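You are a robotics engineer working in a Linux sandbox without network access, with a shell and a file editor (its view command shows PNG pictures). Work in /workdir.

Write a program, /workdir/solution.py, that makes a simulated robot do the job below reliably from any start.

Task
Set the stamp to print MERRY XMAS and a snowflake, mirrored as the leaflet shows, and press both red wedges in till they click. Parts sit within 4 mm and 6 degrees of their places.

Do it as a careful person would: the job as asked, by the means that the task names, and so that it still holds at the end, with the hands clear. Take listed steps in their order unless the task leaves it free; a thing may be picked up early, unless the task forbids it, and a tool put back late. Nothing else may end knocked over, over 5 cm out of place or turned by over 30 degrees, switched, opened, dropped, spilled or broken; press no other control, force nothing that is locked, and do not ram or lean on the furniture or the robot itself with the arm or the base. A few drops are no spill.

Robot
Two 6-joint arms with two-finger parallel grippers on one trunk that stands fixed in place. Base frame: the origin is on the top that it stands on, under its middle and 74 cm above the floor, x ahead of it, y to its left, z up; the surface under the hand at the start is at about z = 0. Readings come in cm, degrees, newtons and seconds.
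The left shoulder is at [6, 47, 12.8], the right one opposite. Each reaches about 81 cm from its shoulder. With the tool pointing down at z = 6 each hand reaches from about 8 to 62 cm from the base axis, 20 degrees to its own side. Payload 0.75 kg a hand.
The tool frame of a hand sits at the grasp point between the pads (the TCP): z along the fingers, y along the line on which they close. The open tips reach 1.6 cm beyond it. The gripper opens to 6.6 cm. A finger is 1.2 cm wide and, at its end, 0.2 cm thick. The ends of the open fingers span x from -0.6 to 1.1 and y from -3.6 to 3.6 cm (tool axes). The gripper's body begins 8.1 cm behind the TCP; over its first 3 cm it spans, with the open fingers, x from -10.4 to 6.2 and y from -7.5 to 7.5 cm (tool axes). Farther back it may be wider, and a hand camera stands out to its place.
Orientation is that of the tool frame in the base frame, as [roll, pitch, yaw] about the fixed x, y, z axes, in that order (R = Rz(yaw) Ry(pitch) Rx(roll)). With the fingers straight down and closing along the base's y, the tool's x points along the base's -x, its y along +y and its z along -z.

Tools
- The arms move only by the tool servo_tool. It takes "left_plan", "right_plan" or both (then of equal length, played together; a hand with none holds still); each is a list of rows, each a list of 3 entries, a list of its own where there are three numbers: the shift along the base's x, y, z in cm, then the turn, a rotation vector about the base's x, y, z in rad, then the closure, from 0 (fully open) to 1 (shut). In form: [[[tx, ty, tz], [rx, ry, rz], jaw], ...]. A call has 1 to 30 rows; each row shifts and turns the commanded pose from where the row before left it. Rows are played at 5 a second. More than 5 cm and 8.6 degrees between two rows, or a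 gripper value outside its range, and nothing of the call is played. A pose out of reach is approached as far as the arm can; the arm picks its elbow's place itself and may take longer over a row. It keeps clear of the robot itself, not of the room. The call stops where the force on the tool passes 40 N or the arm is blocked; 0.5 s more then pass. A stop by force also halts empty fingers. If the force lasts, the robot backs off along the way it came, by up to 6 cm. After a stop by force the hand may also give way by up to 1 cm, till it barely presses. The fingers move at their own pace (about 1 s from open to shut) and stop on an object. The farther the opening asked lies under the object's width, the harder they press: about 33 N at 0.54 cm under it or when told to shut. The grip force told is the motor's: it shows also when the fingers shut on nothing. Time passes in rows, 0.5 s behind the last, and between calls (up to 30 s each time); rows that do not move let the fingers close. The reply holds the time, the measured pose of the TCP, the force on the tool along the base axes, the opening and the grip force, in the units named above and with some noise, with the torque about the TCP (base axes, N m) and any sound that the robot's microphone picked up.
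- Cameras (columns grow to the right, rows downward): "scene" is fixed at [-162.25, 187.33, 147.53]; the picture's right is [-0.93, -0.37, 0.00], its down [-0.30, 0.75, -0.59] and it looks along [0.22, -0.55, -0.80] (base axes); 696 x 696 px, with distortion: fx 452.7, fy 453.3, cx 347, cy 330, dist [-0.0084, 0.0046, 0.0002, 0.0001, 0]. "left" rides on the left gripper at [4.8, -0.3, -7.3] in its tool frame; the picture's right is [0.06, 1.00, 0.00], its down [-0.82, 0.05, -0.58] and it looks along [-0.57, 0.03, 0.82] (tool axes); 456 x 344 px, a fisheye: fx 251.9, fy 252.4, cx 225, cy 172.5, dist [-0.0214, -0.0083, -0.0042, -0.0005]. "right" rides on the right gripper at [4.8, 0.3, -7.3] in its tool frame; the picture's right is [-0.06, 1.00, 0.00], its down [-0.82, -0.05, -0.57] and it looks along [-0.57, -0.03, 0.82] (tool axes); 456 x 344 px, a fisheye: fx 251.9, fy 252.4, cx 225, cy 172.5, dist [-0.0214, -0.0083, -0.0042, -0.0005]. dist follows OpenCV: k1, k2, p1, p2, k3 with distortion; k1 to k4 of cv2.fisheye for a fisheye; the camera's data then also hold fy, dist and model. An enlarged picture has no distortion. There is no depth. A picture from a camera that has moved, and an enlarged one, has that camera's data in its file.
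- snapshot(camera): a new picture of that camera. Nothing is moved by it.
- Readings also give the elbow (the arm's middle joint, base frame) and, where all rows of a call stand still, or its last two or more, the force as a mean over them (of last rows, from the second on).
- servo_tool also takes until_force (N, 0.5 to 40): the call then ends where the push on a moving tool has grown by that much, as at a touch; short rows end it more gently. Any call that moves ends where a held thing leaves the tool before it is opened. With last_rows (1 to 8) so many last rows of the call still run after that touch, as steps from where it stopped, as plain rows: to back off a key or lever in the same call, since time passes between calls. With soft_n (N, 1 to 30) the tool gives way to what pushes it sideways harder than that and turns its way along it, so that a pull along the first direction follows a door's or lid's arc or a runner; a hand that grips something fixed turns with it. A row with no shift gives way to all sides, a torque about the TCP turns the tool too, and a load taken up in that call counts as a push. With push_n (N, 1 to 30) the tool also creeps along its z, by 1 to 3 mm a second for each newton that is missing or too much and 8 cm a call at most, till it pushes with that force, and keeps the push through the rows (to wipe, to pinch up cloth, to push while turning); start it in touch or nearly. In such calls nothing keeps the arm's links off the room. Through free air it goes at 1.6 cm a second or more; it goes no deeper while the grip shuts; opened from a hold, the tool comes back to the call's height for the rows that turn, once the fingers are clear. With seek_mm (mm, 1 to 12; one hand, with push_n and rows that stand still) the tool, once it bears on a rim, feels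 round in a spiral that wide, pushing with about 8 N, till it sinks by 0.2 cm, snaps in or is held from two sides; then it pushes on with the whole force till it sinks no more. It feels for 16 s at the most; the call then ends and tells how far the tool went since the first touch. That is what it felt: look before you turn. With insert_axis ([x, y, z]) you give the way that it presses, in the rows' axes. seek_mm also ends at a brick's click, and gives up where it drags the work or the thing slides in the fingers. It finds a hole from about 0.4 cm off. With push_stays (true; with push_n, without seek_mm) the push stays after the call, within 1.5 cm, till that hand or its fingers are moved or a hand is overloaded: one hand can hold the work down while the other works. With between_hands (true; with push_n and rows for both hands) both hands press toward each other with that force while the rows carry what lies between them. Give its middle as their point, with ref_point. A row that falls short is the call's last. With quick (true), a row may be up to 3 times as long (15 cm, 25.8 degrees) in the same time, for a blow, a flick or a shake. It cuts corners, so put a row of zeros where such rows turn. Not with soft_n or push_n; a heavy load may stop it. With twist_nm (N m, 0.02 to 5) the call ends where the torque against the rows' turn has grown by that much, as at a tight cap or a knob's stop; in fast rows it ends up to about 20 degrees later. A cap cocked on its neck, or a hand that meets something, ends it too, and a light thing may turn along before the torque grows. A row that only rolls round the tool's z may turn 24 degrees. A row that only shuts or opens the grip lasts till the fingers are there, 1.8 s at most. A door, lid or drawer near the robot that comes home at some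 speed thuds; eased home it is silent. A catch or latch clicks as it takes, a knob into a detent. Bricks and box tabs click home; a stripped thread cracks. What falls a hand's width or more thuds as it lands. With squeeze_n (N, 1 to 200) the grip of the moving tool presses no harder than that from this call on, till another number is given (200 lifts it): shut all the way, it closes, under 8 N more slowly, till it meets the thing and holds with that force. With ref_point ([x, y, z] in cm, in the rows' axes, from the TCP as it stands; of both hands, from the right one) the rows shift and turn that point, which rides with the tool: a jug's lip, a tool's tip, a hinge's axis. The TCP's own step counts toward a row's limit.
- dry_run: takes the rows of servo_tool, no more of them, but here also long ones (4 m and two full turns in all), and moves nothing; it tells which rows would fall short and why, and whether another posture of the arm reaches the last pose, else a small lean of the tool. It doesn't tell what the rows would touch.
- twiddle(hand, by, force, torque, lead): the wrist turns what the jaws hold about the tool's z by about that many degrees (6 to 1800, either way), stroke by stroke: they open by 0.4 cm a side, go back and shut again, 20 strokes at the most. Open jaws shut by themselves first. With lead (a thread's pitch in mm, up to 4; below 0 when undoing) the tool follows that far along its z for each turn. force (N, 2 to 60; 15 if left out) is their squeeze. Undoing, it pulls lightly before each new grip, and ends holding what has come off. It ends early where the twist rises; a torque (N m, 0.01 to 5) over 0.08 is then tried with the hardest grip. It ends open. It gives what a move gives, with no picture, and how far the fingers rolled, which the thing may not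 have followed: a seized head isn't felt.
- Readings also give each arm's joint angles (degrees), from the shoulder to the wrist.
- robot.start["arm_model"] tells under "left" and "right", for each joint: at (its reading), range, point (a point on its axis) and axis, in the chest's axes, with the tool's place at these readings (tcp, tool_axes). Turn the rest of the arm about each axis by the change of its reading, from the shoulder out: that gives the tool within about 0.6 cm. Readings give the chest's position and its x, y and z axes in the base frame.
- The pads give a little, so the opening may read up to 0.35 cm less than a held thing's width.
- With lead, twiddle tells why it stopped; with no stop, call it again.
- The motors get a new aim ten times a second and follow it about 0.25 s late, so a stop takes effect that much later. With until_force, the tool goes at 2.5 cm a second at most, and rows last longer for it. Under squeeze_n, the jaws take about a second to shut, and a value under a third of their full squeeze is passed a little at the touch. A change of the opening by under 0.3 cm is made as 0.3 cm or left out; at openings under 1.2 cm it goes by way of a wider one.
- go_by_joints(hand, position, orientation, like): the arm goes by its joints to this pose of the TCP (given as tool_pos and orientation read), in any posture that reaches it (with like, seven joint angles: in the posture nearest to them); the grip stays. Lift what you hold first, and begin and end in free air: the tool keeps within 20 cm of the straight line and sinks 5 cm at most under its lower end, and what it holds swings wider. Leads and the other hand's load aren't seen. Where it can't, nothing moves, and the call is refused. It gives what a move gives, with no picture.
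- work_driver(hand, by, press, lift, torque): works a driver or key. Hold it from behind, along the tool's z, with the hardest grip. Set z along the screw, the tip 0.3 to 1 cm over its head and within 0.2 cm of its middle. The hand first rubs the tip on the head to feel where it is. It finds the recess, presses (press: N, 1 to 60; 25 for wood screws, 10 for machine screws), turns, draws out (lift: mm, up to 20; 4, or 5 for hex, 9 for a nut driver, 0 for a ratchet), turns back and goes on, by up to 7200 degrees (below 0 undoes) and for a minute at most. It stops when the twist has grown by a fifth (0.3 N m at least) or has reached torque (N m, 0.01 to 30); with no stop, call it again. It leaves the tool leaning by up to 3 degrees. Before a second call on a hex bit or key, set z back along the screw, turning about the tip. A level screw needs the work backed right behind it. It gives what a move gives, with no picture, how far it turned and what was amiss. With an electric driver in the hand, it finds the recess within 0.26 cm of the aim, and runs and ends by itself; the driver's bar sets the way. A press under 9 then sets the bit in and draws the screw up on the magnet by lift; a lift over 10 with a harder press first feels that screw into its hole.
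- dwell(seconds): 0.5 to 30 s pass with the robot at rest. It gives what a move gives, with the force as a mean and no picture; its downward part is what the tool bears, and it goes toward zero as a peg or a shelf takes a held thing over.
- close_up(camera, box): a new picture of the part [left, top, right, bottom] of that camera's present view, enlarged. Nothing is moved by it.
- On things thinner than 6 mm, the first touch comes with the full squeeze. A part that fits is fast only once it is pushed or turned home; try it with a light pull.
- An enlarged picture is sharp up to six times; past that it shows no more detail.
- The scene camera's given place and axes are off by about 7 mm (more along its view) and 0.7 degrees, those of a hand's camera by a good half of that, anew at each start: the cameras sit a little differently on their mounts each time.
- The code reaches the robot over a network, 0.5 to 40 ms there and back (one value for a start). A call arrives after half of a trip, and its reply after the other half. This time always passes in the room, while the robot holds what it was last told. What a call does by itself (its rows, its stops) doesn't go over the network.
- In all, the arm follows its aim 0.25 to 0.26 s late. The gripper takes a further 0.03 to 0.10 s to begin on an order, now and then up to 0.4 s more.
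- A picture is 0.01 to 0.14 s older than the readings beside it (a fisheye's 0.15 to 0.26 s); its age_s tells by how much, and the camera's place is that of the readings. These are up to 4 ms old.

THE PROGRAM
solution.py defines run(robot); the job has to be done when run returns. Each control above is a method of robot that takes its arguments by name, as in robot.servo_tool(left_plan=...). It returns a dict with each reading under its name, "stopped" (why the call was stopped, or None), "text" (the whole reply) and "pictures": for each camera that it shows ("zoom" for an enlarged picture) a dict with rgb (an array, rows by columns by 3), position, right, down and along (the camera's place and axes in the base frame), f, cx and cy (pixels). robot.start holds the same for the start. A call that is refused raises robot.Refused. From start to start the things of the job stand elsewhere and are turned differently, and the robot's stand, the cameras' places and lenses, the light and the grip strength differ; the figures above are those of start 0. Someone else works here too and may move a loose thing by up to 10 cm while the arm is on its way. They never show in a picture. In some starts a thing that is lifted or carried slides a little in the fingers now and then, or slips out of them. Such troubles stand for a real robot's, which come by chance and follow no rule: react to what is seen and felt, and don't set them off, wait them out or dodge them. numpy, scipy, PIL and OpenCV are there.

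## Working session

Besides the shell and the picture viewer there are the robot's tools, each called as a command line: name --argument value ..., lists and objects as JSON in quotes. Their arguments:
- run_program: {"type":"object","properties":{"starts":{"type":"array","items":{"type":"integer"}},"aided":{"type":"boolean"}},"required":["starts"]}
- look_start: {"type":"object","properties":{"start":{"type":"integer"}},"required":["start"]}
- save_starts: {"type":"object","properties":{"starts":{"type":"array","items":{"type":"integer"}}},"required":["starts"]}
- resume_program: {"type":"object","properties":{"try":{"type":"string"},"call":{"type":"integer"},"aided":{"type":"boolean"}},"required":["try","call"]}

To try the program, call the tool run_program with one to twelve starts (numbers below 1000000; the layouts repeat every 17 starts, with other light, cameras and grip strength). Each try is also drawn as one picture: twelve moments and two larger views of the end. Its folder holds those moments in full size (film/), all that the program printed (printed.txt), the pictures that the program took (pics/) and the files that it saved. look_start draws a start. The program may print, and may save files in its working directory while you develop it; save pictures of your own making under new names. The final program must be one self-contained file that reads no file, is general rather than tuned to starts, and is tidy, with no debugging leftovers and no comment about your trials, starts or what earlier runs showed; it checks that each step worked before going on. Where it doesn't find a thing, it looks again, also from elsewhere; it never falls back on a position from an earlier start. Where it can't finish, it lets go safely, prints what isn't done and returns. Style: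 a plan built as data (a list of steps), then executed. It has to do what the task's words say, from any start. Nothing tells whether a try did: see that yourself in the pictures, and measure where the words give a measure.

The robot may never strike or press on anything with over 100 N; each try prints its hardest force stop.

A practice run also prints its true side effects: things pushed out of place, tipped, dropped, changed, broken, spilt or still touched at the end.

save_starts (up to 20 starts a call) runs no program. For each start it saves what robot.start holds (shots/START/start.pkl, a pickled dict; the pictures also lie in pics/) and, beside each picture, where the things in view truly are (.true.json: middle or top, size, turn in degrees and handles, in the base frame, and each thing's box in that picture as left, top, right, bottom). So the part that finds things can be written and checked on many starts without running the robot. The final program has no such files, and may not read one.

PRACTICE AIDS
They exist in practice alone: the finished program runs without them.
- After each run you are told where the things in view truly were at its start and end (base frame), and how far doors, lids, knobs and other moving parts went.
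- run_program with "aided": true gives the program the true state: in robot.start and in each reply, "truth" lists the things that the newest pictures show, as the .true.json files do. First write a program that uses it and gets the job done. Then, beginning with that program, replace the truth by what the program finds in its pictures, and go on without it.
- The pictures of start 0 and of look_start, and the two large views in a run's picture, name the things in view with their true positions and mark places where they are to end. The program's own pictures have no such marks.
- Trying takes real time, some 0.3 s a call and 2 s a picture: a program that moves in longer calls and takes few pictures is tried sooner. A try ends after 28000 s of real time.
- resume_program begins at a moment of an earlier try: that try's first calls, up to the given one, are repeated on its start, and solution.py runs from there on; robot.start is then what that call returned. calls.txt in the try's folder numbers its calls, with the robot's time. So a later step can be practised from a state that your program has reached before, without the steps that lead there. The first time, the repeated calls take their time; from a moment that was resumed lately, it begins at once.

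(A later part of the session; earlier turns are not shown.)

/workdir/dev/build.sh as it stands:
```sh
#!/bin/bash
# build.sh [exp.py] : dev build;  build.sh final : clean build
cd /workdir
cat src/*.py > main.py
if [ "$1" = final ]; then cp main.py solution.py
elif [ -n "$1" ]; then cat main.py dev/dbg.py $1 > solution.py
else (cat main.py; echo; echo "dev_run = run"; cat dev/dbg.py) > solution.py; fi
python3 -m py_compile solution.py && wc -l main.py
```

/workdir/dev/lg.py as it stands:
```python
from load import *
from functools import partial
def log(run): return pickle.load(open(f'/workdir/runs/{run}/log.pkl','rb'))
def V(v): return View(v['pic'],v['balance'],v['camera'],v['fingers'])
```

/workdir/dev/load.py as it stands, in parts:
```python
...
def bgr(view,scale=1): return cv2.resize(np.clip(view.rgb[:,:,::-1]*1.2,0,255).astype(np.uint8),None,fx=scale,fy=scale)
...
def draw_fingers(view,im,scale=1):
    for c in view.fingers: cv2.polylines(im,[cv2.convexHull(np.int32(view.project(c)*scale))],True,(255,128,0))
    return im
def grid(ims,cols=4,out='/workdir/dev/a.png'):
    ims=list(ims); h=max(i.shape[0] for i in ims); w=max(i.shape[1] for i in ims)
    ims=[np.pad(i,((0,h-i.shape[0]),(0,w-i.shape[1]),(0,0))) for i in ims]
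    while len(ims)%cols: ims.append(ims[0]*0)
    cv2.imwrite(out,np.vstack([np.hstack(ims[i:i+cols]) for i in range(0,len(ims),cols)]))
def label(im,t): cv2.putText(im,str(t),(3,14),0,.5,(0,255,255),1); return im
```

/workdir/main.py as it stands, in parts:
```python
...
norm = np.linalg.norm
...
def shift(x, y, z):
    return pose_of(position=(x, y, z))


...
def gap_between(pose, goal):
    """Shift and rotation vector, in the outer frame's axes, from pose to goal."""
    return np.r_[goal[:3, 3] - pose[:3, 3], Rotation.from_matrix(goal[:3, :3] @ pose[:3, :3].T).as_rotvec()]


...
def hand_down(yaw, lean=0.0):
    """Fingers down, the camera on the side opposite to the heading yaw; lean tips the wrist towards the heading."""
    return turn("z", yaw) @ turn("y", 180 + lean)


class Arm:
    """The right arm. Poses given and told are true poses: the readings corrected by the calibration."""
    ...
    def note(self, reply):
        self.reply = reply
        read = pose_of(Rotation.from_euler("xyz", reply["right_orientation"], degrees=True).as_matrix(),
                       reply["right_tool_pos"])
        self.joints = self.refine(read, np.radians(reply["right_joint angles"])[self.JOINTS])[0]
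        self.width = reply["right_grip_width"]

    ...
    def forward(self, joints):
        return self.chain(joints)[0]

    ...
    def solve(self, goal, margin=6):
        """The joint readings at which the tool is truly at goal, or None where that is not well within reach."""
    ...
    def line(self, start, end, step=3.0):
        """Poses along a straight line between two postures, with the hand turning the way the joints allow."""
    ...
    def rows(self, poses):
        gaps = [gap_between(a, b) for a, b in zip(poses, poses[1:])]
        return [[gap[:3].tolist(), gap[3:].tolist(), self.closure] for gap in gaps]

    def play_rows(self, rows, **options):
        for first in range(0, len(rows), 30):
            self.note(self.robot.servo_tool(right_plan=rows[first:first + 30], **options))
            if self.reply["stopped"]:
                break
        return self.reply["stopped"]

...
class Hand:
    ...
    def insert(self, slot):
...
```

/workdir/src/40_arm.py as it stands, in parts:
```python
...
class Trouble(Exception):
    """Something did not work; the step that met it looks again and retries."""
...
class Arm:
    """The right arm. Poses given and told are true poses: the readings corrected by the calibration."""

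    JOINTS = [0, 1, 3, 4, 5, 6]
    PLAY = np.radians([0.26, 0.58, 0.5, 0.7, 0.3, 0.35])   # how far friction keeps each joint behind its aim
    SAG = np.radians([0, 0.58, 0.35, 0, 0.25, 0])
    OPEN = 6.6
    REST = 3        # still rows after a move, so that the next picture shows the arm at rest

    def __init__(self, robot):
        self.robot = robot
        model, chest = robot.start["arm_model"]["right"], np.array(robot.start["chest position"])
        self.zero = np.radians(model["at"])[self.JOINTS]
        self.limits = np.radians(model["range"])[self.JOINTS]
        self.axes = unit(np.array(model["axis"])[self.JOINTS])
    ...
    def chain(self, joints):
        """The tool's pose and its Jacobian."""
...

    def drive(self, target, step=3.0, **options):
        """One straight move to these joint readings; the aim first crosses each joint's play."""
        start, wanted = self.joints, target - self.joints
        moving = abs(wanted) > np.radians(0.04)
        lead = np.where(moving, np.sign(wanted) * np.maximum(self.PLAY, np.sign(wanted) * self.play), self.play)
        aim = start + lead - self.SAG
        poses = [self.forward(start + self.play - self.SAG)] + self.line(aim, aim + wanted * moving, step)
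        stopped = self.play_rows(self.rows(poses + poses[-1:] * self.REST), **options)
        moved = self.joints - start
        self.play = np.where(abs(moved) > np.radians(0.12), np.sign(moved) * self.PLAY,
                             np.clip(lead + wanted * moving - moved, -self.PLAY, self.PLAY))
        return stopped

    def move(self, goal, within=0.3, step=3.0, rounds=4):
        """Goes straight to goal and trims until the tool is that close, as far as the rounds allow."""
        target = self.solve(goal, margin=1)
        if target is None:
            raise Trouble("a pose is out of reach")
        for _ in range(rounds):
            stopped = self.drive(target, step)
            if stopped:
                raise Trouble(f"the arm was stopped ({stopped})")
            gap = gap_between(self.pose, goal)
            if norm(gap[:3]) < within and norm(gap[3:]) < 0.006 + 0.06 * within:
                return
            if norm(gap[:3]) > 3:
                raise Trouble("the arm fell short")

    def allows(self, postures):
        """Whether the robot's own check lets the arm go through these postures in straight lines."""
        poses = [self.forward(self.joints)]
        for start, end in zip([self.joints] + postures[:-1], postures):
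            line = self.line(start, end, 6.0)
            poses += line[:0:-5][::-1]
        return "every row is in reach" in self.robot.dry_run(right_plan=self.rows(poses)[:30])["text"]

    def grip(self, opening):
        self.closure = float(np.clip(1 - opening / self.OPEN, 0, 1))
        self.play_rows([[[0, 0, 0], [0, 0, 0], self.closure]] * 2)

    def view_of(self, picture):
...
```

```bash
cd /workdir; cat runs/011_start1/printed.txt | head -30; python3 - <<'E'
import sys; sys.path.insert(0,'dev')
from lg import *
L=log('011_start1')
for d in L['drives'][21:]: print(d[0],np.degrees(d[2]-d[1]),np.degrees(d[3]-d[1]),'play',np.degrees(d[4]),d[5][:3])
grid([label(draw_fingers(V(v),bgr(V(v))),v['n']) for v in [L['views'][i] for i in (22,23,24,25,27,31,35,41,42,43,44,45)]],4)
E
```

```text
cal [0.02 0.02 0.02 0.03 0.03 0.03 0.03 0.05]
['E', 'X', 'R', 'M', 'A', '*', 'wedge', 'Y', 'wedge', 'S', 'M', 'R']
M 180.0
  loc 0.89 106 [ 0.03 -0.03 -0.04]
  loc 0.9 102 [ 0.01 -0.04 -0.02]
  loc 0.91 102 [-0.02  0.03 -0.02]
  at [-0.13  0.29 -0.2   0.01  0.01 -0.01]
  grip 1.89 33.7
  see 0.86 95 ch [ 0.01 -0.02 -0.03] [-0.4  0.8  0.8] | H 0.85 113 [0.02 0.01 0.02] | at [3.54 2.53 4.11] [0.6 1.3 0.4] F [0.1, -0.2, -2.2]
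  see 0.88 97 ch [ 0.    0.01 -0.01] [ 0.1 -0.   0.4] | H 0.85 109 [0.02 0.01 0.02] | at [3.97 2.   3.53] [-0.6 -0.9  0.5] F [3.8, 2.8, -1.4]
  see 0.89 98 ch [-0. -0.  0.] [-0.   0.   0.2] | H 0.85 101 [0.06 0.01 0.02] | at [3.08 2.38 3.53] [ 0.5  1.1 -0.2] F [3.2, 2.4, -0.7]
  see 0.89 98 ch [-0.    0.01  0.01] [ 0.2 -0.   0. ] | H 0.85 109 [0.02 0.01 0.02] | at [4.1  1.97 3.55] [ 0.1 -1.   0.2] F [-4.2, -2.7, -0.1]
  see 0.89 98 ch [ 0.   -0.   -0.01] [-0.1  0.   0.1] | H 0.85 106 [0.03 0.01 0.02] | at [3.23 2.35 3.61] [0.2 0.9 0. ] F [-4.5, -3.2, -0.6]
  see 0.87 96 ch [-0.    0.    0.01] [-0.  -0.1 -0.2] | H 0.81 87 [0.02 0.01 0.02] | at [4.01 1.95 1.86] [-0.6 -1.1  0.2] F [0.1, 0.1, 0.6]
  see 0.89 98 ch [ 0.01 -0.   -0.02] [-0.1  0.1  0.1] | H 0.82 81 [0.25 0.01 0.02] | at [3.18 2.46 1.81] [ 0.7  1.2 -0.3] F [-3.3, -2.8, 0.2]
  see 0.86 95 ch [-0.    0.    0.02] [ 0.  -0.1 -0.1] | H 0.79 85 [0.02 0.01 0.02] | at [4.14 1.98 1.91] [-0.5 -1.4  0.2] F [1.2, 0.1, -1.8]
  see 0.89 98 ch [ 0.01 -0.   -0.02] [-0.   0.1  0.1] | H 0.8 81 [0.25 0.01 0.02] | at [3.13 2.46 2.  ] [ 0.6  1.3 -0.6] F [-3.4, -1.8, 0.0]
  see 0.82 90 ch [ 0.04  0.01 -0.1 ] [0.5 0.4 0.2] | H 0.84 71 [0.25 0.01 0.02] | at [3.86 2.19 0.67] [-0.  -0.7  1. ] F [1.5, 0.4, 1.5]
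  see 0.8 88 ch [-0.   -0.01  0.  ] [0.1 0.  0.3] | H 0.8 74 [0.04 0.01 0.02] | at [3.03 2.23 0.76] [ 0.3  1.1 -0.1] F [0.3, -1.3, -1.8]
  see 0.85 93 ch [-0.    0.01  0.01] [0.2 0.  0.1] | H 0.83 73 [0.25 0.01 0.02] | at [3.93 2.17 0.86] [-0.  -0.9  0.4] F [-4.1, -3.1, -0.1]
  see 0.8 88 ch [-0.   -0.    0.01] [ 0. -0.  0.] | H 0.82 75 [0.04 0.01 0.02] | at [3.39 2.23 0.76] [ 0.3  0.8 -0.6] F [-2.9, -2.8, 0.7]
  see 0.78 86 ch [ 0.01  0.01 -0.02] [ 0.1  0.1 -0. ] | H 0.84 73 [0.03 0.01 0.02] | at [4.34 2.23 0.61] [-0.4 -0.6  0.7] F [-5.7, -3.2, -0.1]
  see 0.79 87 ch [-0.01 -0.01  0.02] [-0.1 -0.   0. ] | H 0.83 74 [0.04 0.01 0.01] | at [3.48 2.18 0.56] [ 0.3  0.9 -0.9] F [5.1, 4.4, -0.6]
  see 0.84 92 ch [-0.    0.01  0.  ] [0.1 0.1 0. ] | H 0.82 75 [0.03 0.01 0.02] | at [4.32 2.17 0.85] [-0.4 -0.2  0.9] F [-5.9, -0.1, -1.1]
  see 0.77 85 ch [ 0.01  0.01 -0.01] [ 0.2 -0.1 -0. ] | H 0.87 72 [0.25 0.01 0.02] | at [4.24 2.22 0.52] [ 0.9  0.1 -0.7] F [4.5, 3.2, -0.7]
E -7.016709298534876e-15
  loc 0.88 112 [-0.07  0.02 -0.03]
  loc 0.98 123 [ 0.02  0.01 -0.02]
  loc 1.0 126 [-0.01 -0.03 -0.03]
  at [ 0.17 -0.13 -0.14 -0.   -0.01  0.01]
65 [-17.37   7.86  28.14  -1.19 -56.05 105.07] [-18.49   8.87  27.89  -1.12 -56.36 104.29] play [-0.26 -0.58  0.5   0.7   0.3  -0.35] [-0.39  0.27  0.29]
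66 [ 1.12 -1.01  0.25 -0.06  0.3   0.78] [ 1.15 -1.45  0.23 -0.2   0.71  0.7 ] play [-0.26  0.58  0.5  -0.7  -0.3   0.35] [ 0.06  0.07 -0.18]
69 [-0.16  4.15  2.83  0.14 -7.05 -2.18] [-0.27  4.38  2.87  1.75 -7.32 -2.8 ] play [ 0.26 -0.58  0.5  -0.7   0.3   0.35] [ 0.16 -0.34  0.09]
70 [ 0.11 -0.22 -0.04 -1.61  0.28  0.63] [ 0.01 -0.69 -0.1  -2.73  0.55  0.45] play [-0.26  0.58  0.5   0.7  -0.3  -0.35] [-0.19  0.28 -0.2 ]
71 [ 0.11  0.47  0.06  1.12 -0.27  0.18] [ 0.31  0.98  0.12  2.19 -0.81  0.6 ] play [ 0.26 -0.58 -0.44 -0.7   0.3   0.35] [ 0.13 -0.34  0.22]
72 [-0.2  -0.51 -0.06 -1.07  0.54 -0.42] [-0.13 -0.89 -0.15 -1.95  1.12 -0.66] play [ 0.26  0.58  0.44  0.7  -0.3   0.35] [-0.03  0.22 -0.17]
74 [-0.22  3.15  1.72  0.93 -5.02  0.23] [-0.35  3.43  1.81  2.03 -5.38  0.35] play [-0.26 -0.58 -0.5  -0.7   0.3  -0.35] [ 0.09 -0.19  0.13]
75 [ 0.13 -0.28 -0.09 -1.1   0.36 -0.12] [ 0.51 -0.74 -0.06 -2.38  0.5   0.17] play [-0.26  0.58  0.5   0.7  -0.3   0.35] [-0.09  0.13 -0.17]
76 [-0.38  0.46 -0.03  1.28 -0.13 -0.29] [-0.72  0.93  0.03  2.46 -0.59 -1.44] play [ 0.26 -0.58 -0.5  -0.7   0.3   0.35] [ 0.03 -0.15  0.19]
77 [ 0.34 -0.47 -0.06 -1.18  0.46  1.15] [ 0.2  -0.91 -0.08 -2.07  0.89  0.75] play [-0.26  0.58 -0.5   0.7  -0.3  -0.35] [-0.1   0.26 -0.18]
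80 [-0.   -6.4  -4.38  0.13 10.78 -0.22] [ 0.5  -6.32 -4.09  1.31 10.54  0.09] play [ 0.26 -0.58 -0.48 -0.7   0.3   0.35] [ 0.38 -0.39  0.15]
82 [  3.83  38.95 -49.47  -0.74   9.73 -65.22] [  3.81  39.23 -48.94  -2.06   9.22 -65.16] play [ 0.26 -0.58 -0.5   0.7   0.3  -0.35] [-0.15  0.43  0.49]
83 [ 0.02 -0.28 -0.53  1.32  0.51 -0.06] [ 0.01 -0.24 -0.25  2.52  0.1  -0.09] play [ 0.26  0.58 -0.5  -0.7   0.3  -0.35] [ 0.23 -0.29  0.15]
85 [ 0.3  -0.36  1.82 -1.39 -2.17  1.21] [ 0.35 -0.3   1.66 -2.56 -2.39  1.5 ] play [ 0.25 -0.58 -0.5   0.7   0.3  -0.33] [-0.32  0.16 -0.04]
87 [-0.   -0.02  0.1   1.09  0.32  0.1 ] [ 0.03 -0.19  0.36  2.19  0.76  0.15] play [ 0.26 -0.58  0.5  -0.7  -0.3   0.35] [ 0.45 -0.12 -0.  ]
89 [-0.04  0.12 -0.15 -1.13 -0.54  0.16] [-0.38  0.06 -0.13 -1.85 -1.25  0.04] play [ 0.23 -0.58  0.5   0.7   0.3   0.35] [-0.49  0.24 -0.05]
91 [ 0.36  0.18 -0.21  0.58  0.93  0.28] [ 0.45  0.1  -0.33  1.36  1.64  0.06] play [-0.26  0.58 -0.5  -0.7  -0.3   0.35] [ 0.33 -0.15 -0.12]
93 [-0.07  1.26  1.55 -0.78 -3.4   0.33] [-0.08  1.35  1.57 -2.01 -3.9   0.6 ] play [ 0.26  0.58 -0.5   0.7   0.3   0.35] [-0.36  0.21  0.07]
95 [ 0.01 -0.02 -0.06  1.27  0.56 -0.39] [-0.05 -0.02  0.07  2.64  0.77 -0.74] play [-0.24  0.58  0.5  -0.7  -0.3   0.35] [ 0.34 -0.2   0.06]
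97 [ 0.1  -0.13  0.01 -1.45 -0.35  0.45] [ 0.06 -0.09 -0.1  -2.83 -1.    0.73] play [-0.19  0.58 -0.5   0.7   0.3  -0.35] [-0.5   0.18 -0.04]
99 [ 0.02  0.05 -0.06  1.41  0.84 -0.39] [ 0.02  0.06 -0.29  2.77  1.68 -0.38] play [ 0.26 -0.58 -0.4  -0.7  -0.3   0.35] [ 0.38 -0.23 -0.09]
101 [ 0.04  0.87  1.12 -1.42 -2.69  0.12] [ 0.32  0.83  1.29 -2.54 -3.34  0.21] play [ 0.24  0.56 -0.5   0.7   0.3  -0.35] [-0.17  0.01  0.04]
103 [ 0.03 -0.12 -0.08  0.45  0.73  0.79] [-0.11 -0.01 -0.22  1.41  1.49  0.55] play [ 0.26  0.58  0.5  -0.7  -0.3   0.35] [ 0.26 -0.02  0.03]
105 [-0.01  0.17 -0.37 -1.   -0.51  0.39] [ 0.1   0.11 -0.37 -1.9  -1.1   0.57] play [ 0.26 -0.58 -0.5   0.7   0.3   0.35] [-0.28  0.01 -0.06]
107 [-0.01  0.12 -0.08  0.7   0.68  0.06] [-0.2   0.28 -0.19  1.55  1.09  0.08] play [ 0.16  0.58 -0.5  -0.7  -0.3   0.35] [ 0.14 -0.02  0.08]
109 [-0.14  0.6  -0.86 -0.84 -0.16 -0.33] [ 0.22  0.59 -0.75 -1.75 -0.48 -0.25] play [-0.26  0.58 -0.5   0.7   0.3   0.33] [-0.03 -0.04  0.04]
111 [-0.15 -0.37  0.42  0.79  0.17  0.21] [-0.36 -0.4   0.77  1.75  0.26  0.4 ] play [ 0.26  0.58 -0.5  -0.7  -0.3  -0.35] [0.26 0.05 0.15]
113 [ 0.    0.29 -0.78 -0.88 -0.   -0.47] [ 0.17  0.34 -1.11 -1.5   0.37 -0.81] play [-0.26 -0.58  0.5   0.7   0.3   0.35] [-0.07  0.01 -0.12]
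115 [ 0.   -0.29  0.78  0.52 -0.57  0.65] [-0.49 -0.06  0.7   1.28 -0.96  0.47] play [ 0.26  0.58 -0.5  -0.7   0.3  -0.35] [-0.23  0.04  0.13]
118 [ 0.   -3.34 -3.59  0.07  6.94 -0.16] [ 0.04 -3.27 -3.73 -0.03  7.5  -0.01] play [-0.26 -0.58  0.5   0.7  -0.3   0.35] [0.1  0.08 0.  ]
120 [ 14.83  -2.16   5.33   1.22  -1.97 -42.67] [ 14.52  -2.55   5.76   2.32  -2.76 -43.55] play [-0.26 -0.58 -0.5   0.7   0.3  -0.35] [ 0.03 -0.12 -0.11]
123 [ 0.38  2.55  1.77 -0.97 -3.67  1.48] [ 0.14  2.53  1.57 -2.12 -3.61  1.13] play [ 0.26 -0.58  0.5   0.7  -0.3  -0.35] [-0.48  0.25 -0.1 ]
124 [ 0.24  0.02  0.19  1.15 -0.06  0.35] [ 0.46  0.05  0.6   2.   -0.65  0.91] play [ 0.26  0.58  0.5  -0.7  -0.3   0.35] [ 0.35 -0.22  0.2 ]
125 [-0.22 -0.03 -0.41 -0.85  0.59 -0.56] [-0.21  0.08 -0.99 -2.06  1.7  -0.43] play [ 0.26  0.53  0.5   0.7  -0.3   0.35] [-0.25  0.27 -0.17]
126 [-0.   -0.11  0.58  1.21 -1.11 -0.14] [-0.    0.    0.73  2.35 -1.77 -0.54] play [-0.26  0.45 -0.5  -0.7   0.3  -0.35] [ 0.18 -0.31  0.13]
128 [-0.03  1.55  0.92 -1.1  -2.    0.54] [-0.06  1.2   1.31 -2.06 -2.27  0.85] play [-0.26 -0.58  0.5   0.7  -0.3  -0.35] [-0.18  0.26 -0.08]
129 [ 0.03  0.36 -0.4   0.96  0.27 -0.32] [ 0.05  0.55 -0.52  2.08  0.71 -0.36] play [-0.2   0.58  0.5  -0.7  -0.3   0.35] [ 0.34 -0.13  0.08]
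130 [-0.02 -0.19  0.12 -1.12 -0.44  0.04] [-0.05 -0.07  0.18 -1.92 -0.72 -0.43] play [-0.24  0.58 -0.5   0.7   0.3  -0.35] [-0.23  0.13  0.12]
131 [ 0.03 -0.11 -0.06  0.8   0.28  0.47] [-0.05 -0.05 -0.41  1.67  0.95  0.88] play [-0.19 -0.58  0.5  -0.7  -0.3  -0.35] [ 0.17 -0.1  -0.11]
134 [-0.   -3.67 -3.33 -0.06  7.    0.13] [-0.03 -3.68 -3.15 -1.41  7.23  0.14] play [-0.14 -0.58 -0.5   0.7   0.3   0.35] [-0.24  0.42  0.1 ]
136 [ -12.44   -1.36    1.74   -0.26   -0.43 -137.78] [ -12.11   -0.66    0.9    -0.98    1.27 -137.37] play [-0.11 -0.58 -0.5  -0.7   0.3   0.35] [0.16 0.11 0.14]
```

View /workdir/dev/a.png

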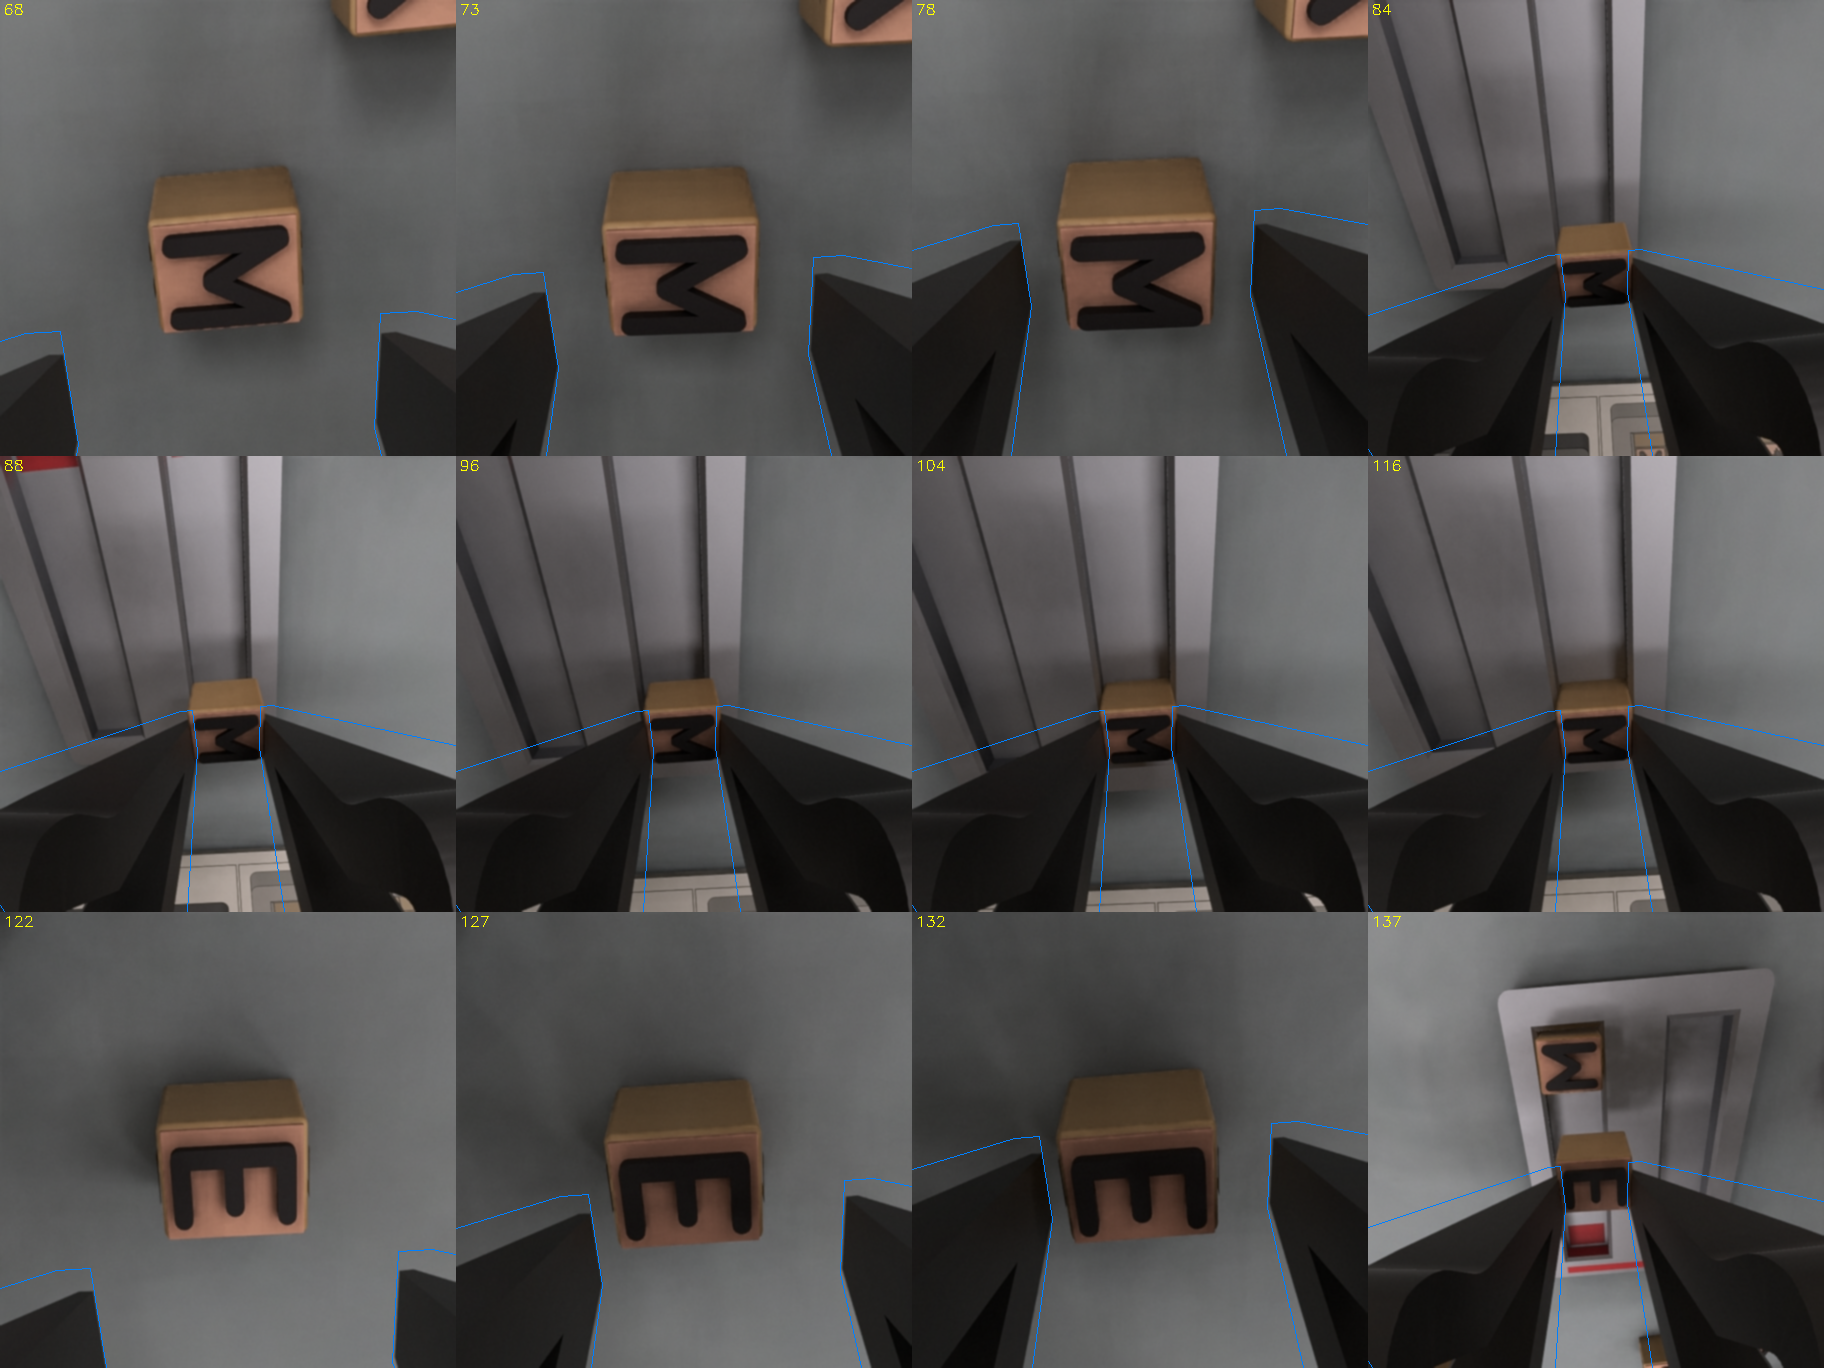

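```bash
cd /workdir; cat > dev/e3.py <<'E'
def dev_run(robot):
    arm = Arm(robot); rng = np.random.default_rng(3); D=[]
    if robot.start['left_tool_pos'][1] < 20: robot.servo_tool(left_plan=[[[0,3,0.3],[0,0,0],0]]*14)
    cmd = arm.joints.copy()
    def to(q, rest, tag):
        nonlocal cmd
        poses = arm.line(cmd, q); arm.play_rows(arm.rows(poses + poses[-1:]*rest)); cmd = q
        D.append((tag, arm.reply['time_s'], cmd, arm.joints))
    def wait(s):
        arm.note(robot.dwell(seconds=s)); D.append(('w', arm.reply['time_s'], cmd, arm.joints))
    for x,y,h in ((38,-20,0),(22,-15,120),(25,-38,-60),(40,-38,90)):
        P = shift(x,y,9)@hand_down(h)
        to(arm.solve(P),0,'far')
        for s in (.6,1,2,4): wait(s)
        for k in range(14):
            d = rng.normal(size=3)*(0.1 if k%2 else 0.35)
            P = shift(*d)@P
            to(arm.solve(P),3,'s')
            if k%4==0: wait(2)
    pickle.dump(D,open('d.pkl','wb'))
E
dev/build.sh dev/e3.py
```

```text
987 main.py
```

run_program --starts '[1,22]'

```text
start 1: the program ran to its end; ended at 171 s after 92 calls; force stops 0; side effects: none; picture: runs/012_start1/film.png
truly, at the start (base frame, cm): type holder middle [38.0, -21.6, 0.8], turned 1.0 degrees; letter m block middle [24.6, -9.4, 1.3], turned -174.0 degrees; letter e block middle [32.1, -13.2, 1.3], turned -124.0 degrees; letter r block middle [27.5, -2.5, 1.3], turned -5.0 degrees; letter r block middle [24.1, -23.6, 1.3], turned -174.0 degrees; letter y block middle [29.5, -54.3, 1.3], turned 107.0 degrees; letter x block middle [26.3, -30.0, 1.3], turned -68.0 degrees; letter m block middle [25.2, -34.2, 1.3], turned -68.0 degrees; letter a block middle [35.4, -40.4, 1.3], turned -159.0 degrees; letter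 s block middle [44.5, -4.5, 1.3], turned -74.0 degrees; snowflake block middle [35.9, -35.4, 1.3], turned -66.0 degrees; red wedge middle [40.6, -30.6, 0.7], turned 28.0 degrees; red wedge middle [18.4, -33.6, 0.7], turned 105.0 degrees; thick rainbow tag middle [40.5, 49.3, 2.3], turned -90.0 degrees; rainbow trimmings board middle [34.0, 46.0, 1.1], turned -90.0 degrees; sample card middle [43.5, 27.5, 0.5], turned -90.0 degrees
truly, at the end (base frame, cm): type holder middle [38.0, -21.6, 0.8], turned 1.0 degrees; letter m block middle [24.6, -9.4, 1.3], turned -174.0 degrees; letter e block middle [32.1, -13.2, 1.3], turned -124.0 degrees; letter r block middle [27.5, -2.5, 1.3], turned -5.0 degrees; letter x block middle [26.3, -30.0, 1.3], turned -68.0 degrees; letter m block middle [25.2, -34.2, 1.3], turned -68.0 degrees; letter a block middle [35.4, -40.4, 1.3], turned -159.0 degrees; letter s block middle [44.5, -4.5, 1.3], turned -74.0 degrees; snowflake block middle [35.9, -35.4, 1.3], turned -66.0 degrees; red wedge middle [40.6, -30.6, 0.7], turned 28.0 degrees; red wedge middle [18.4, -33.6, 0.7], turned 105.0 degrees; thick rainbow tag middle [40.5, 49.3, 2.3], turned -90.0 degrees; stamp leaflet middle [60.6, -25.6, 13.3], turned -90.0 degrees; rainbow trimmings board middle [34.0, 46.0, 1.1], turned -90.0 degrees; sample card middle [43.5, 27.5, 0.5], turned -90.0 degrees; joy tag leaflet middle [62.6, 27.5, 13.3], turned -90.0 degrees
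time 171.0 calls 92 pics 0 cpu 1

start 22: the program ran to its end; ended at 172 s after 92 calls; force stops 0; side effects: none; picture: runs/012_start22/film.png
truly, at the start (base frame, cm): type holder middle [39.8, -23.3, 0.8], turned -77.0 degrees; letter m block middle [25.2, -19.8, 1.3], turned 5.0 degrees; letter e block middle [27.7, -28.7, 1.3], turned -96.0 degrees; letter r block middle [12.8, -23.8, 1.3], turned -92.0 degrees; letter r block middle [40.2, -33.3, 1.3], turned -9.0 degrees; letter y block middle [43.9, -38.7, 1.3], turned -69.0 degrees; letter x block middle [45.6, -0.8, 1.3], turned 161.0 degrees; letter m block middle [32.9, -44.2, 1.3], turned 110.0 degrees; letter a block middle [21.7, -12.4, 1.3], turned 74.0 degrees; letter s block middle [16.9, -27.8, 1.3], turned 81.0 degrees; snowflake block middle [27.9, -42.6, 1.3], turned 118.0 degrees; red wedge middle [10.4, -31.9, 0.7], turned 48.0 degrees; red wedge middle [45.2, -43.6, 0.7], turned -81.0 degrees; thick rainbow tag middle [40.5, 49.3, 2.3], turned -90.0 degrees; rainbow trimmings board middle [34.0, 46.0, 1.1], turned -90.0 degrees; sample card middle [43.5, 27.5, 0.5], turned -90.0 degrees
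truly, at the end (base frame, cm): type holder middle [39.8, -23.3, 0.8], turned -77.0 degrees; letter m block middle [25.2, -19.8, 1.3], turned 5.0 degrees; letter e block middle [27.7, -28.7, 1.3], turned -96.0 degrees; letter r block middle [12.8, -23.8, 1.3], turned -92.0 degrees; letter r block middle [40.2, -33.3, 1.3], turned -9.0 degrees; letter y block middle [43.9, -38.7, 1.3], turned -69.0 degrees; letter x block middle [45.6, -0.8, 1.3], turned 161.0 degrees; letter m block middle [32.9, -44.2, 1.3], turned 110.0 degrees; letter a block middle [21.7, -12.4, 1.3], turned 74.0 degrees; letter s block middle [16.9, -27.8, 1.3], turned 81.0 degrees; snowflake block middle [27.9, -42.6, 1.3], turned 118.0 degrees; red wedge middle [10.4, -31.9, 0.7], turned 48.0 degrees; red wedge middle [45.2, -43.6, 0.7], turned -81.0 degrees; stamp leaflet middle [59.5, -28.2, 13.3], turned -91.0 degrees; thick rainbow tag middle [40.5, 49.3, 2.3], turned -90.0 degrees; rainbow trimmings board middle [34.0, 46.0, 1.1], turned -90.0 degrees
time 171.6 calls 92 pics 0 cpu 1
```

```bash
cd /workdir; python3 - <<'E'
import sys; sys.path.insert(0,'dev')
from lg import *
class R: pass
r=R(); r.start=pickle.load(open('shots/1/start.pkl','rb')); a=Arm(r)
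for run in ('012_start1','012_start22'):
    D=pickle.load(open(f'runs/{run}/d.pkl','rb')); last=D[0][2]
    for tag,t,c,q in (D[:46] if run=='012_start1' else D[23:46]):
        print(f'{tag:3}',f'{t:6.1f}',np.degrees(c-last),'err',np.degrees(q-c),gap_between(a.forward(c),a.forward(q))[:3]); last=c
    print()
E
```

```text
far    2.3 [0. 0. 0. 0. 0. 0.] err [-0.17 -0.37  1.2  -0.22 -0.14 -0.29] [-0.32 -0.52 -0.31]
w      3.5 [0. 0. 0. 0. 0. 0.] err [-0.16 -0.28  1.08 -0.21 -0.25 -0.28] [-0.25 -0.45 -0.32]
w      5.0 [0. 0. 0. 0. 0. 0.] err [-0.16 -0.2   0.97 -0.21 -0.21 -0.18] [-0.22 -0.42 -0.32]
w      7.5 [0. 0. 0. 0. 0. 0.] err [-0.13 -0.22  0.95 -0.19 -0.32 -0.25] [-0.2  -0.37 -0.3 ]
w     12.0 [0. 0. 0. 0. 0. 0.] err [-0.1  -0.14  0.79 -0.19 -0.24 -0.23] [-0.17 -0.32 -0.28]
s     13.3 [-1.57 -0.13 -0.11 -0.    0.24 -1.57] err [ 0.27 -0.09  1.   -0.2  -0.5   0.44] [-0.36 -0.13 -0.42]
w     15.8 [0. 0. 0. 0. 0. 0.] err [ 0.25 -0.06  0.9  -0.2  -0.44  0.43] [-0.33 -0.12 -0.4 ]
s     17.1 [ 0.   -0.11  0.21  0.   -0.1  -0.  ] err [ 0.24  0.07  0.67 -0.2  -0.33  0.32] [-0.27 -0.07 -0.37]
s     18.4 [ 0.52 -0.84  1.87  0.   -1.03  0.52] err [-0.29  0.91  0.07 -0.08 -0.28 -0.16] [ 0.14 -0.19 -0.69]
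s     19.8 [-0.27  0.5  -0.67 -0.    0.17 -0.27] err [-0.02  0.38  0.77 -0.1  -0.31  0.12] [-0.24 -0.25 -0.65]
s     21.1 [-0.17 -0.12  0.94  0.   -0.82 -0.17] err [ 0.14  0.51  0.08 -0.19 -0.32  0.32] [-0.    0.05 -0.41]
w     23.6 [0. 0. 0. 0. 0. 0.] err [ 0.1   0.52  0.12 -0.12 -0.29  0.24] [-0.02  0.02 -0.43]
s     24.9 [ 0.09  0.02  0.02  0.   -0.04  0.09] err [ 0.01  0.48  0.14 -0.12 -0.28  0.16] [ 0.   -0.04 -0.41]
s     26.2 [-0.37  0.37 -0.57 -0.    0.2  -0.37] err [ 0.09  0.1   0.75 -0.12 -0.51  0.23] [-0.21 -0.14 -0.43]
s     27.5 [-0.07  0.31 -0.35 -0.    0.05 -0.07] err [ 0.11 -0.18  1.05 -0.14 -0.38  0.27] [-0.37 -0.24 -0.37]
s     28.8 [ 0.26 -0.37 -0.85 -0.    1.21  0.26] err [-0.11  0.15  0.91 -0.17 -0.3   0.05] [-0.23 -0.36 -0.55]
w     31.4 [0. 0. 0. 0. 0. 0.] err [-0.15  0.17  0.8  -0.09 -0.26 -0.02] [-0.19 -0.33 -0.51]
s     32.7 [-0.   -0.13 -0.01 -0.    0.14 -0.  ] err [-0.16  0.33  0.73 -0.09 -0.35 -0.03] [-0.14 -0.3  -0.59]
s     34.0 [ 0.16 -0.75  0.48  0.    0.27  0.16] err [-0.22  1.    0.29 -0.1  -0.44 -0.18] [ 0.07 -0.19 -0.86]
s     35.3 [-0.04  0.04 -0.2  -0.    0.16 -0.04] err [-0.14  0.99  0.42 -0.14 -0.28 -0.09] [-0.06 -0.23 -0.91]
s     36.6 [ 1.26 -0.71  1.73  0.   -1.03  1.26] err [-0.32  0.91  0.29 -0.09 -0.36 -0.39] [ 0.09 -0.26 -0.79]
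w     39.1 [0. 0. 0. 0. 0. 0.] err [-0.3   0.85  0.35 -0.09 -0.36 -0.37] [ 0.06 -0.27 -0.78]
s     40.4 [ 0.18 -0.24  0.21  0.    0.03  0.18] err [-0.22  1.03  0.1  -0.08 -0.28 -0.29] [ 0.09 -0.16 -0.78]
far   45.0 [ 23.31  -8.31  12.12  -0.08  -3.82 -96.66] err [-0.83  1.3  -0.75  0.94  0.93 -0.64] [ 0.21 -0.08 -0.46]
w     46.1 [0. 0. 0. 0. 0. 0.] err [-0.85  1.33 -0.79  0.99  1.02 -0.78] [ 0.2  -0.09 -0.46]
w     47.6 [0. 0. 0. 0. 0. 0.] err [-0.85  1.31 -0.76  0.99  1.01 -0.77] [ 0.19 -0.1  -0.46]
w     50.1 [0. 0. 0. 0. 0. 0.] err [-0.82  1.28 -0.71  0.99  1.   -0.75] [ 0.17 -0.11 -0.46]
w     54.6 [0. 0. 0. 0. 0. 0.] err [-0.74  1.19 -0.61  0.99  0.99 -0.67] [ 0.1  -0.13 -0.45]
s     55.9 [-0.05 -0.7   0.91 -0.   -0.21 -0.05] err [-0.72  1.23 -0.65  0.99  0.99 -0.75] [ 0.1  -0.1  -0.45]
w     58.4 [0. 0. 0. 0. 0. 0.] err [-0.72  1.17 -0.57  0.99  0.97 -0.75] [ 0.08 -0.13 -0.45]
s     59.7 [ 0.11  0.15 -0.35  0.    0.21  0.11] err [-0.81  1.01 -0.21  0.99  0.76 -0.84] [ 0.07 -0.27 -0.52]
s     61.0 [ 0.18  0.71 -0.78  0.    0.08  0.18] err [-0.79  0.35  0.17  0.99  1.04 -1.02] [-0.06 -0.51 -0.29]
s     62.4 [ 0.17 -0.03 -0.09  0.    0.11  0.17] err [-0.83  0.37  0.28  0.99  0.92 -1.25] [-0.04 -0.54 -0.35]
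s     63.7 [-0.09 -0.54  0.55 -0.   -0.01 -0.09] err [-0.68  0.87 -0.25  0.93  0.85 -1.08] [ 0.02 -0.25 -0.42]
w     66.2 [0. 0. 0. 0. 0. 0.] err [-0.72  0.82 -0.2   1.02  0.81 -1.16] [ 0.01 -0.25 -0.41]
s     67.5 [ 0.41 -0.12  0.06  0.    0.07  0.41] err [-0.75  0.97 -0.35  1.03  0.81 -1.29] [ 0.06 -0.19 -0.43]
s     68.8 [ 0.85 -0.1   0.86  0.   -0.75  0.85] err [-0.97  1.13 -0.75  1.05  1.03 -1.64] [ 0.24 -0.12 -0.34]
s     70.1 [-0.25 -0.18  0.43 -0.   -0.25 -0.25] err [-0.67  1.28 -0.95  0.96  1.14 -1.29] [ 0.13  0.02 -0.34]
s     71.5 [-0.08  1.46 -0.32 -0.   -1.14 -0.08] err [-0.61  0.22 -0.61  1.06  1.09 -1.19] [ 0.03 -0.05  0.15]
w     74.0 [0. 0. 0. 0. 0. 0.] err [-0.61  0.2  -0.53  1.06  1.02 -1.2 ] [ 0.02 -0.07  0.12]
s     75.3 [ 0.09  0.07  0.04 -0.   -0.11  0.09] err [-0.65  0.16 -0.57  0.97  1.15 -1.19] [ 0.06 -0.11  0.17]
s     76.6 [-1.1  -0.34  0.18 -0.    0.15 -1.1 ] err [-0.28  0.47 -0.69  0.96  0.98 -0.62] [-0.1   0.09  0.03]
s     77.9 [ 0.25  0.14 -0.18  0.    0.04  0.25] err [-0.56  0.38 -0.53  1.02  0.99 -0.93] [-0.   -0.07  0.01]
s     79.2 [-0.24 -1.53  0.76  0.    0.77 -0.24] err [-0.3   1.15 -0.8   1.04  1.07 -0.67] [-0.12  0.08 -0.32]
w     81.7 [0. 0. 0. 0. 0. 0.] err [-0.32  1.08 -0.71  1.04  1.05 -0.68] [-0.13  0.04 -0.32]
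s     83.1 [-0.06  0.07 -0.34  0.    0.27 -0.06] err [-0.29  0.93 -0.31  1.01  0.94 -0.64] [-0.22 -0.13 -0.42]

far   45.4 [ 23.29 -10.48  14.84  -0.07  -4.37 -96.68] err [-0.78  0.95 -0.26  0.91  0.56 -0.49] [ 0.13 -0.19 -0.47]
w     46.5 [0. 0. 0. 0. 0. 0.] err [-0.76  0.93 -0.21  0.91  0.53 -0.47] [ 0.11 -0.2  -0.48]
w     48.0 [0. 0. 0. 0. 0. 0.] err [-0.7   0.92 -0.19  0.82  0.58 -0.36] [ 0.09 -0.22 -0.48]
w     50.6 [0. 0. 0. 0. 0. 0.] err [-0.63  0.89 -0.16  0.82  0.57 -0.29] [ 0.04 -0.21 -0.48]
w     55.1 [0. 0. 0. 0. 0. 0.] err [-0.63  0.79 -0.04  0.91  0.5  -0.43] [-0.   -0.23 -0.47]
s     56.4 [-0.05 -0.7   0.91 -0.   -0.21 -0.05] err [-0.57  0.83 -0.21  0.88  0.77 -0.36] [-0.02 -0.21 -0.41]
w     58.9 [0. 0. 0. 0. 0. 0.] err [-0.57  0.72 -0.06  0.92  0.6  -0.37] [-0.04 -0.22 -0.41]
s     60.2 [ 0.11  0.15 -0.35  0.    0.21  0.11] err [-0.7   0.59  0.24  0.97  0.5  -0.63] [-0.05 -0.37 -0.47]
s     61.5 [ 0.18  0.71 -0.78  0.    0.08  0.18] err [-0.71 -0.15  0.66  0.85  0.66 -0.58] [-0.12 -0.61 -0.21]
s     62.9 [ 0.17 -0.03 -0.09  0.    0.11  0.17] err [-0.74 -0.05  0.49  0.94  0.68 -0.85] [-0.08 -0.53 -0.19]
s     64.2 [-0.09 -0.54  0.55 -0.   -0.01 -0.09] err [-0.64  0.48 -0.05  0.94  0.68 -0.75] [-0.02 -0.26 -0.27]
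w     66.7 [0. 0. 0. 0. 0. 0.] err [-0.61  0.47 -0.03  0.94  0.68 -0.72] [-0.04 -0.26 -0.27]
s     68.0 [ 0.41 -0.12  0.06  0.    0.07  0.41] err [-0.7   0.55 -0.04  0.95  0.6  -0.91] [ 0.02 -0.26 -0.32]
s     69.3 [ 0.85 -0.11  0.86  0.   -0.75  0.85] err [-0.64  0.66 -0.13  0.88  0.63 -0.93] [ 0.02 -0.22 -0.34]
s     70.7 [-0.25 -0.18  0.43 -0.   -0.25 -0.25] err [-0.4   0.86 -0.37  0.94  0.75 -0.72] [-0.09 -0.07 -0.35]
s     72.0 [-0.08  1.46 -0.32 -0.   -1.14 -0.08] err [-0.31 -0.22  0.05  0.91  0.82 -0.63] [-0.21 -0.23  0.11]
w     74.5 [0. 0. 0. 0. 0. 0.] err [-0.36 -0.14 -0.    0.98  0.89 -0.71] [-0.2  -0.23  0.09]
s     75.8 [ 0.09  0.07  0.04 -0.   -0.11  0.09] err [-0.38 -0.23 -0.04  0.94  0.79 -0.72] [-0.15 -0.18  0.17]
s     77.1 [-1.1  -0.34  0.18 -0.    0.15 -1.1 ] err [-0.03  0.12 -0.2   0.93  0.61 -0.47] [-0.29  0.03  0.02]
s     78.4 [ 0.25  0.14 -0.18  0.    0.04  0.25] err [-0.29 -0.03  0.01  0.93  0.54 -0.73] [-0.18 -0.13  0.01]
s     79.8 [-0.24 -1.53  0.76  0.    0.77 -0.24] err [-0.04  1.05 -0.39  0.93  0.59 -0.46] [-0.26  0.07 -0.45]
w     82.3 [0. 0. 0. 0. 0. 0.] err [-0.07  0.98 -0.32  0.93  0.59 -0.49] [-0.26  0.03 -0.44]
s     83.6 [-0.06  0.07 -0.34  0.    0.27 -0.06] err [-0.07  0.86  0.06  0.95  0.55 -0.5 ] [-0.36 -0.15 -0.55]
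```

```bash
cd /workdir; python3 - <<'E'
import sys; sys.path.insert(0,'dev')
from lg import *
for run in ('012_start1','012_start22'):
    D=pickle.load(open(f'runs/{run}/d.pkl','rb'))
    for k in range(4):
        S=D[23*k:23*k+23]; C=np.degrees([d[2] for d in S]); Q=np.degrees([d[3] for d in S]); out=[]
        for j in range(6):
            best=None
            for h in np.arange(0,1,.02):
              for o in np.arange(-1.5,1.5,.03):
                pred=np.clip(Q[4:-1,j],C[5:,j]+o-h,C[5:,j]+o+h); e=np.sqrt(np.mean((pred-Q[5:,j])**2))
                if best is None or e<best[0]: best=(e,h,o)
            out.append(best)
        out=np.array(out); print(run,k,'half',out[:,1],'off',out[:,2],'rms',out[:,0])
E
```

```text
012_start1 0 half [0.24 0.58 0.4  0.02 0.04 0.36] off [-0.03  0.39  0.54 -0.12 -0.33  0.  ] rms [0.05 0.04 0.07 0.04 0.07 0.05]
012_start1 1 half [0.26 0.52 0.5  0.02 0.08 0.4 ] off [-0.57  0.69 -0.27  1.02  0.99 -1.08] rms [0.05 0.05 0.07 0.04 0.08 0.08]
012_start1 2 half [0.24 0.38 0.48 0.02 0.12 0.26] off [ 1.14 -0.21 -0.15 -0.81  0.66  1.44] rms [0.1  0.05 0.04 0.01 0.09 0.08]
012_start1 3 half [0.24 0.36 0.46 0.   0.14 0.36] off [ 0.06  0.96 -0.99  0.81  1.47  0.  ] rms [0.04 0.04 0.06 0.03 0.15 0.05]
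012_start22 0 half [0.36 0.62 0.38 0.   0.1  0.32] off [ 0.12  0.27  0.63 -0.36 -0.03  0.33] rms [0.04 0.02 0.07 0.04 0.07 0.07]
012_start22 1 half [0.32 0.58 0.44 0.   0.08 0.26] off [-0.39  0.39  0.15  0.93  0.66 -0.66] rms [0.03 0.05 0.08 0.03 0.07 0.08]
012_start22 2 half [0.34 0.32 0.48 0.06 0.12 0.3 ] off [ 1.26 -0.15 -0.09 -0.99  0.96  1.47] rms [0.06 0.06 0.05 0.01 0.1  0.24]
012_start22 3 half [0.4  0.36 0.46 0.02 0.1  0.34] off [-0.09  0.39 -0.39  0.84  1.17 -0.27] rms [0.02 0.03 0.06 0.02 0.06 0.05]
```

```bash
cd /workdir; python3 - <<'E'
s=open('/workdir/src/40_arm.py').read()
s=s.replace('''    PLAY = np.radians([0.26, 0.58, 0.5, 0.7, 0.3, 0.35])   # how far friction keeps each joint behind its aim
    SAG = np.radians([0, 0.58, 0.35, 0, 0.25, 0])
''','''    PLAY = np.radians([0.24, 0.38, 0.4, 0, 0.07, 0.28])     # how far, at least, friction keeps each joint behind its aim
''')
a=s.index('    def drive('); b=s.index('    def allows')
s=s[:a]+'''    def drive(self, target, step=3.0, **options):
        """One straight move to these joint readings; the aim first crosses each joint's play."""
        start, wanted = self.joints, target - self.joints
        moving = abs(wanted) > np.radians(0.03)
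        lead = np.where(moving, np.sign(wanted) * self.PLAY, self.play)
        poses = [self.forward(start + self.play)] + self.line(start + lead, start + lead + wanted * moving, step)
        stopped = self.play_rows(self.rows(poses + poses[-1:] * self.REST), **options)
        stuck = moving & (np.sign(wanted) * (self.joints - start) < np.minimum(0.3 * abs(wanted), np.radians(0.12)))
        self.play = np.where(stuck, 0.6 * lead, lead)
        return stopped

    def aim_for(self, goal):
        """Joint readings for goal. A small sideways step is left to the wrist, whose joints do not stick."""
        target = self.solve(goal, margin=1)
        if target is None:
            raise Trouble("a pose is out of reach")
        pose, jacobian = self.chain(self.joints + self.offsets)
        gap, wanted = gap_between(pose, goal), target - self.joints
        for held in ([0, 1, 2], [0]):
            step = wanted.copy()
            step[held] = 0
            step[3:5] += np.linalg.lstsq(jacobian[:3, 3:5], gap[:3] - jacobian[:3] @ step, rcond=None)[0]
            step[5] += jacobian[3:, 5] @ (gap[3:] - jacobian[3:] @ step)
            left = gap - jacobian @ step
            if norm(left[:3]) < 0.06 and norm(left[3:]) < 0.014 and abs(wanted[held]).max() < 0.012:
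                step[5] *= abs(step[5]) > 0.008
                return self.joints + step
        return target

    def move(self, goal, within=0.3, step=3.0, rounds=4):
        """Goes straight to goal and trims until the tool is that close, as far as the rounds allow."""
        for _ in range(rounds):
            stopped = self.drive(self.aim_for(goal), step)
            if stopped:
                raise Trouble(f"the arm was stopped ({stopped})")
            gap = gap_between(self.pose, goal)
            if norm(gap[:3]) < within and norm(gap[3:]) < 0.02 + 0.05 * within:
                return
            if norm(gap[:3]) > 3:
                raise Trouble("the arm fell short")

'''+s[b:]
open('/workdir/src/40_arm.py','w').write(s)
E
cat > dev/t5.py <<'E'
from lg import *
L=log('011_start1'); v=L['views'][45]; w=V(v)
print(v['n'])
P0=v['pose']
img=w.rgb[215:320,170:290]
cv2.imwrite('dev/a.png',cv2.resize(np.clip(img[:,:,::-1]*2,0,255).astype(np.uint8),None,fx=7,fy=7,interpolation=cv2.INTER_NEAREST))
print(w.rgb[245:305:2,213].round())
E
python3 dev/t5.py
```

```text
137
[[ 86.  65.  44.]
 [ 87.  63.  44.]
 [ 84.  59.  45.]
 [ 69.  46.  36.]
 [ 65.  44.  35.]
 [ 61.  42.  33.]
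 [ 40.  29.  23.]
 [ 19.  15.  12.]
 [ 16.  14.  13.]
 [ 15.  14.  13.]
 [ 16.  15.  14.]
 [ 18.  15.  14.]
 [ 27.  19.  17.]
 [ 44.  31.  26.]
 [ 51.  35.  29.]
 [ 59.  41.  33.]
 [ 61.  42.  34.]
 [ 60.  42.  34.]
 [ 59.  41.  33.]
 [ 59.  40.  33.]
 [ 58.  40.  32.]
 [ 59.  40.  32.]
 [ 60.  41.  33.]
 [ 62.  43.  35.]
 [ 63.  44.  36.]
 [ 65.  45.  37.]
 [ 65.  47.  39.]
 [ 92.  79.  77.]
 [131. 126. 129.]
 [130. 126. 130.]]
```

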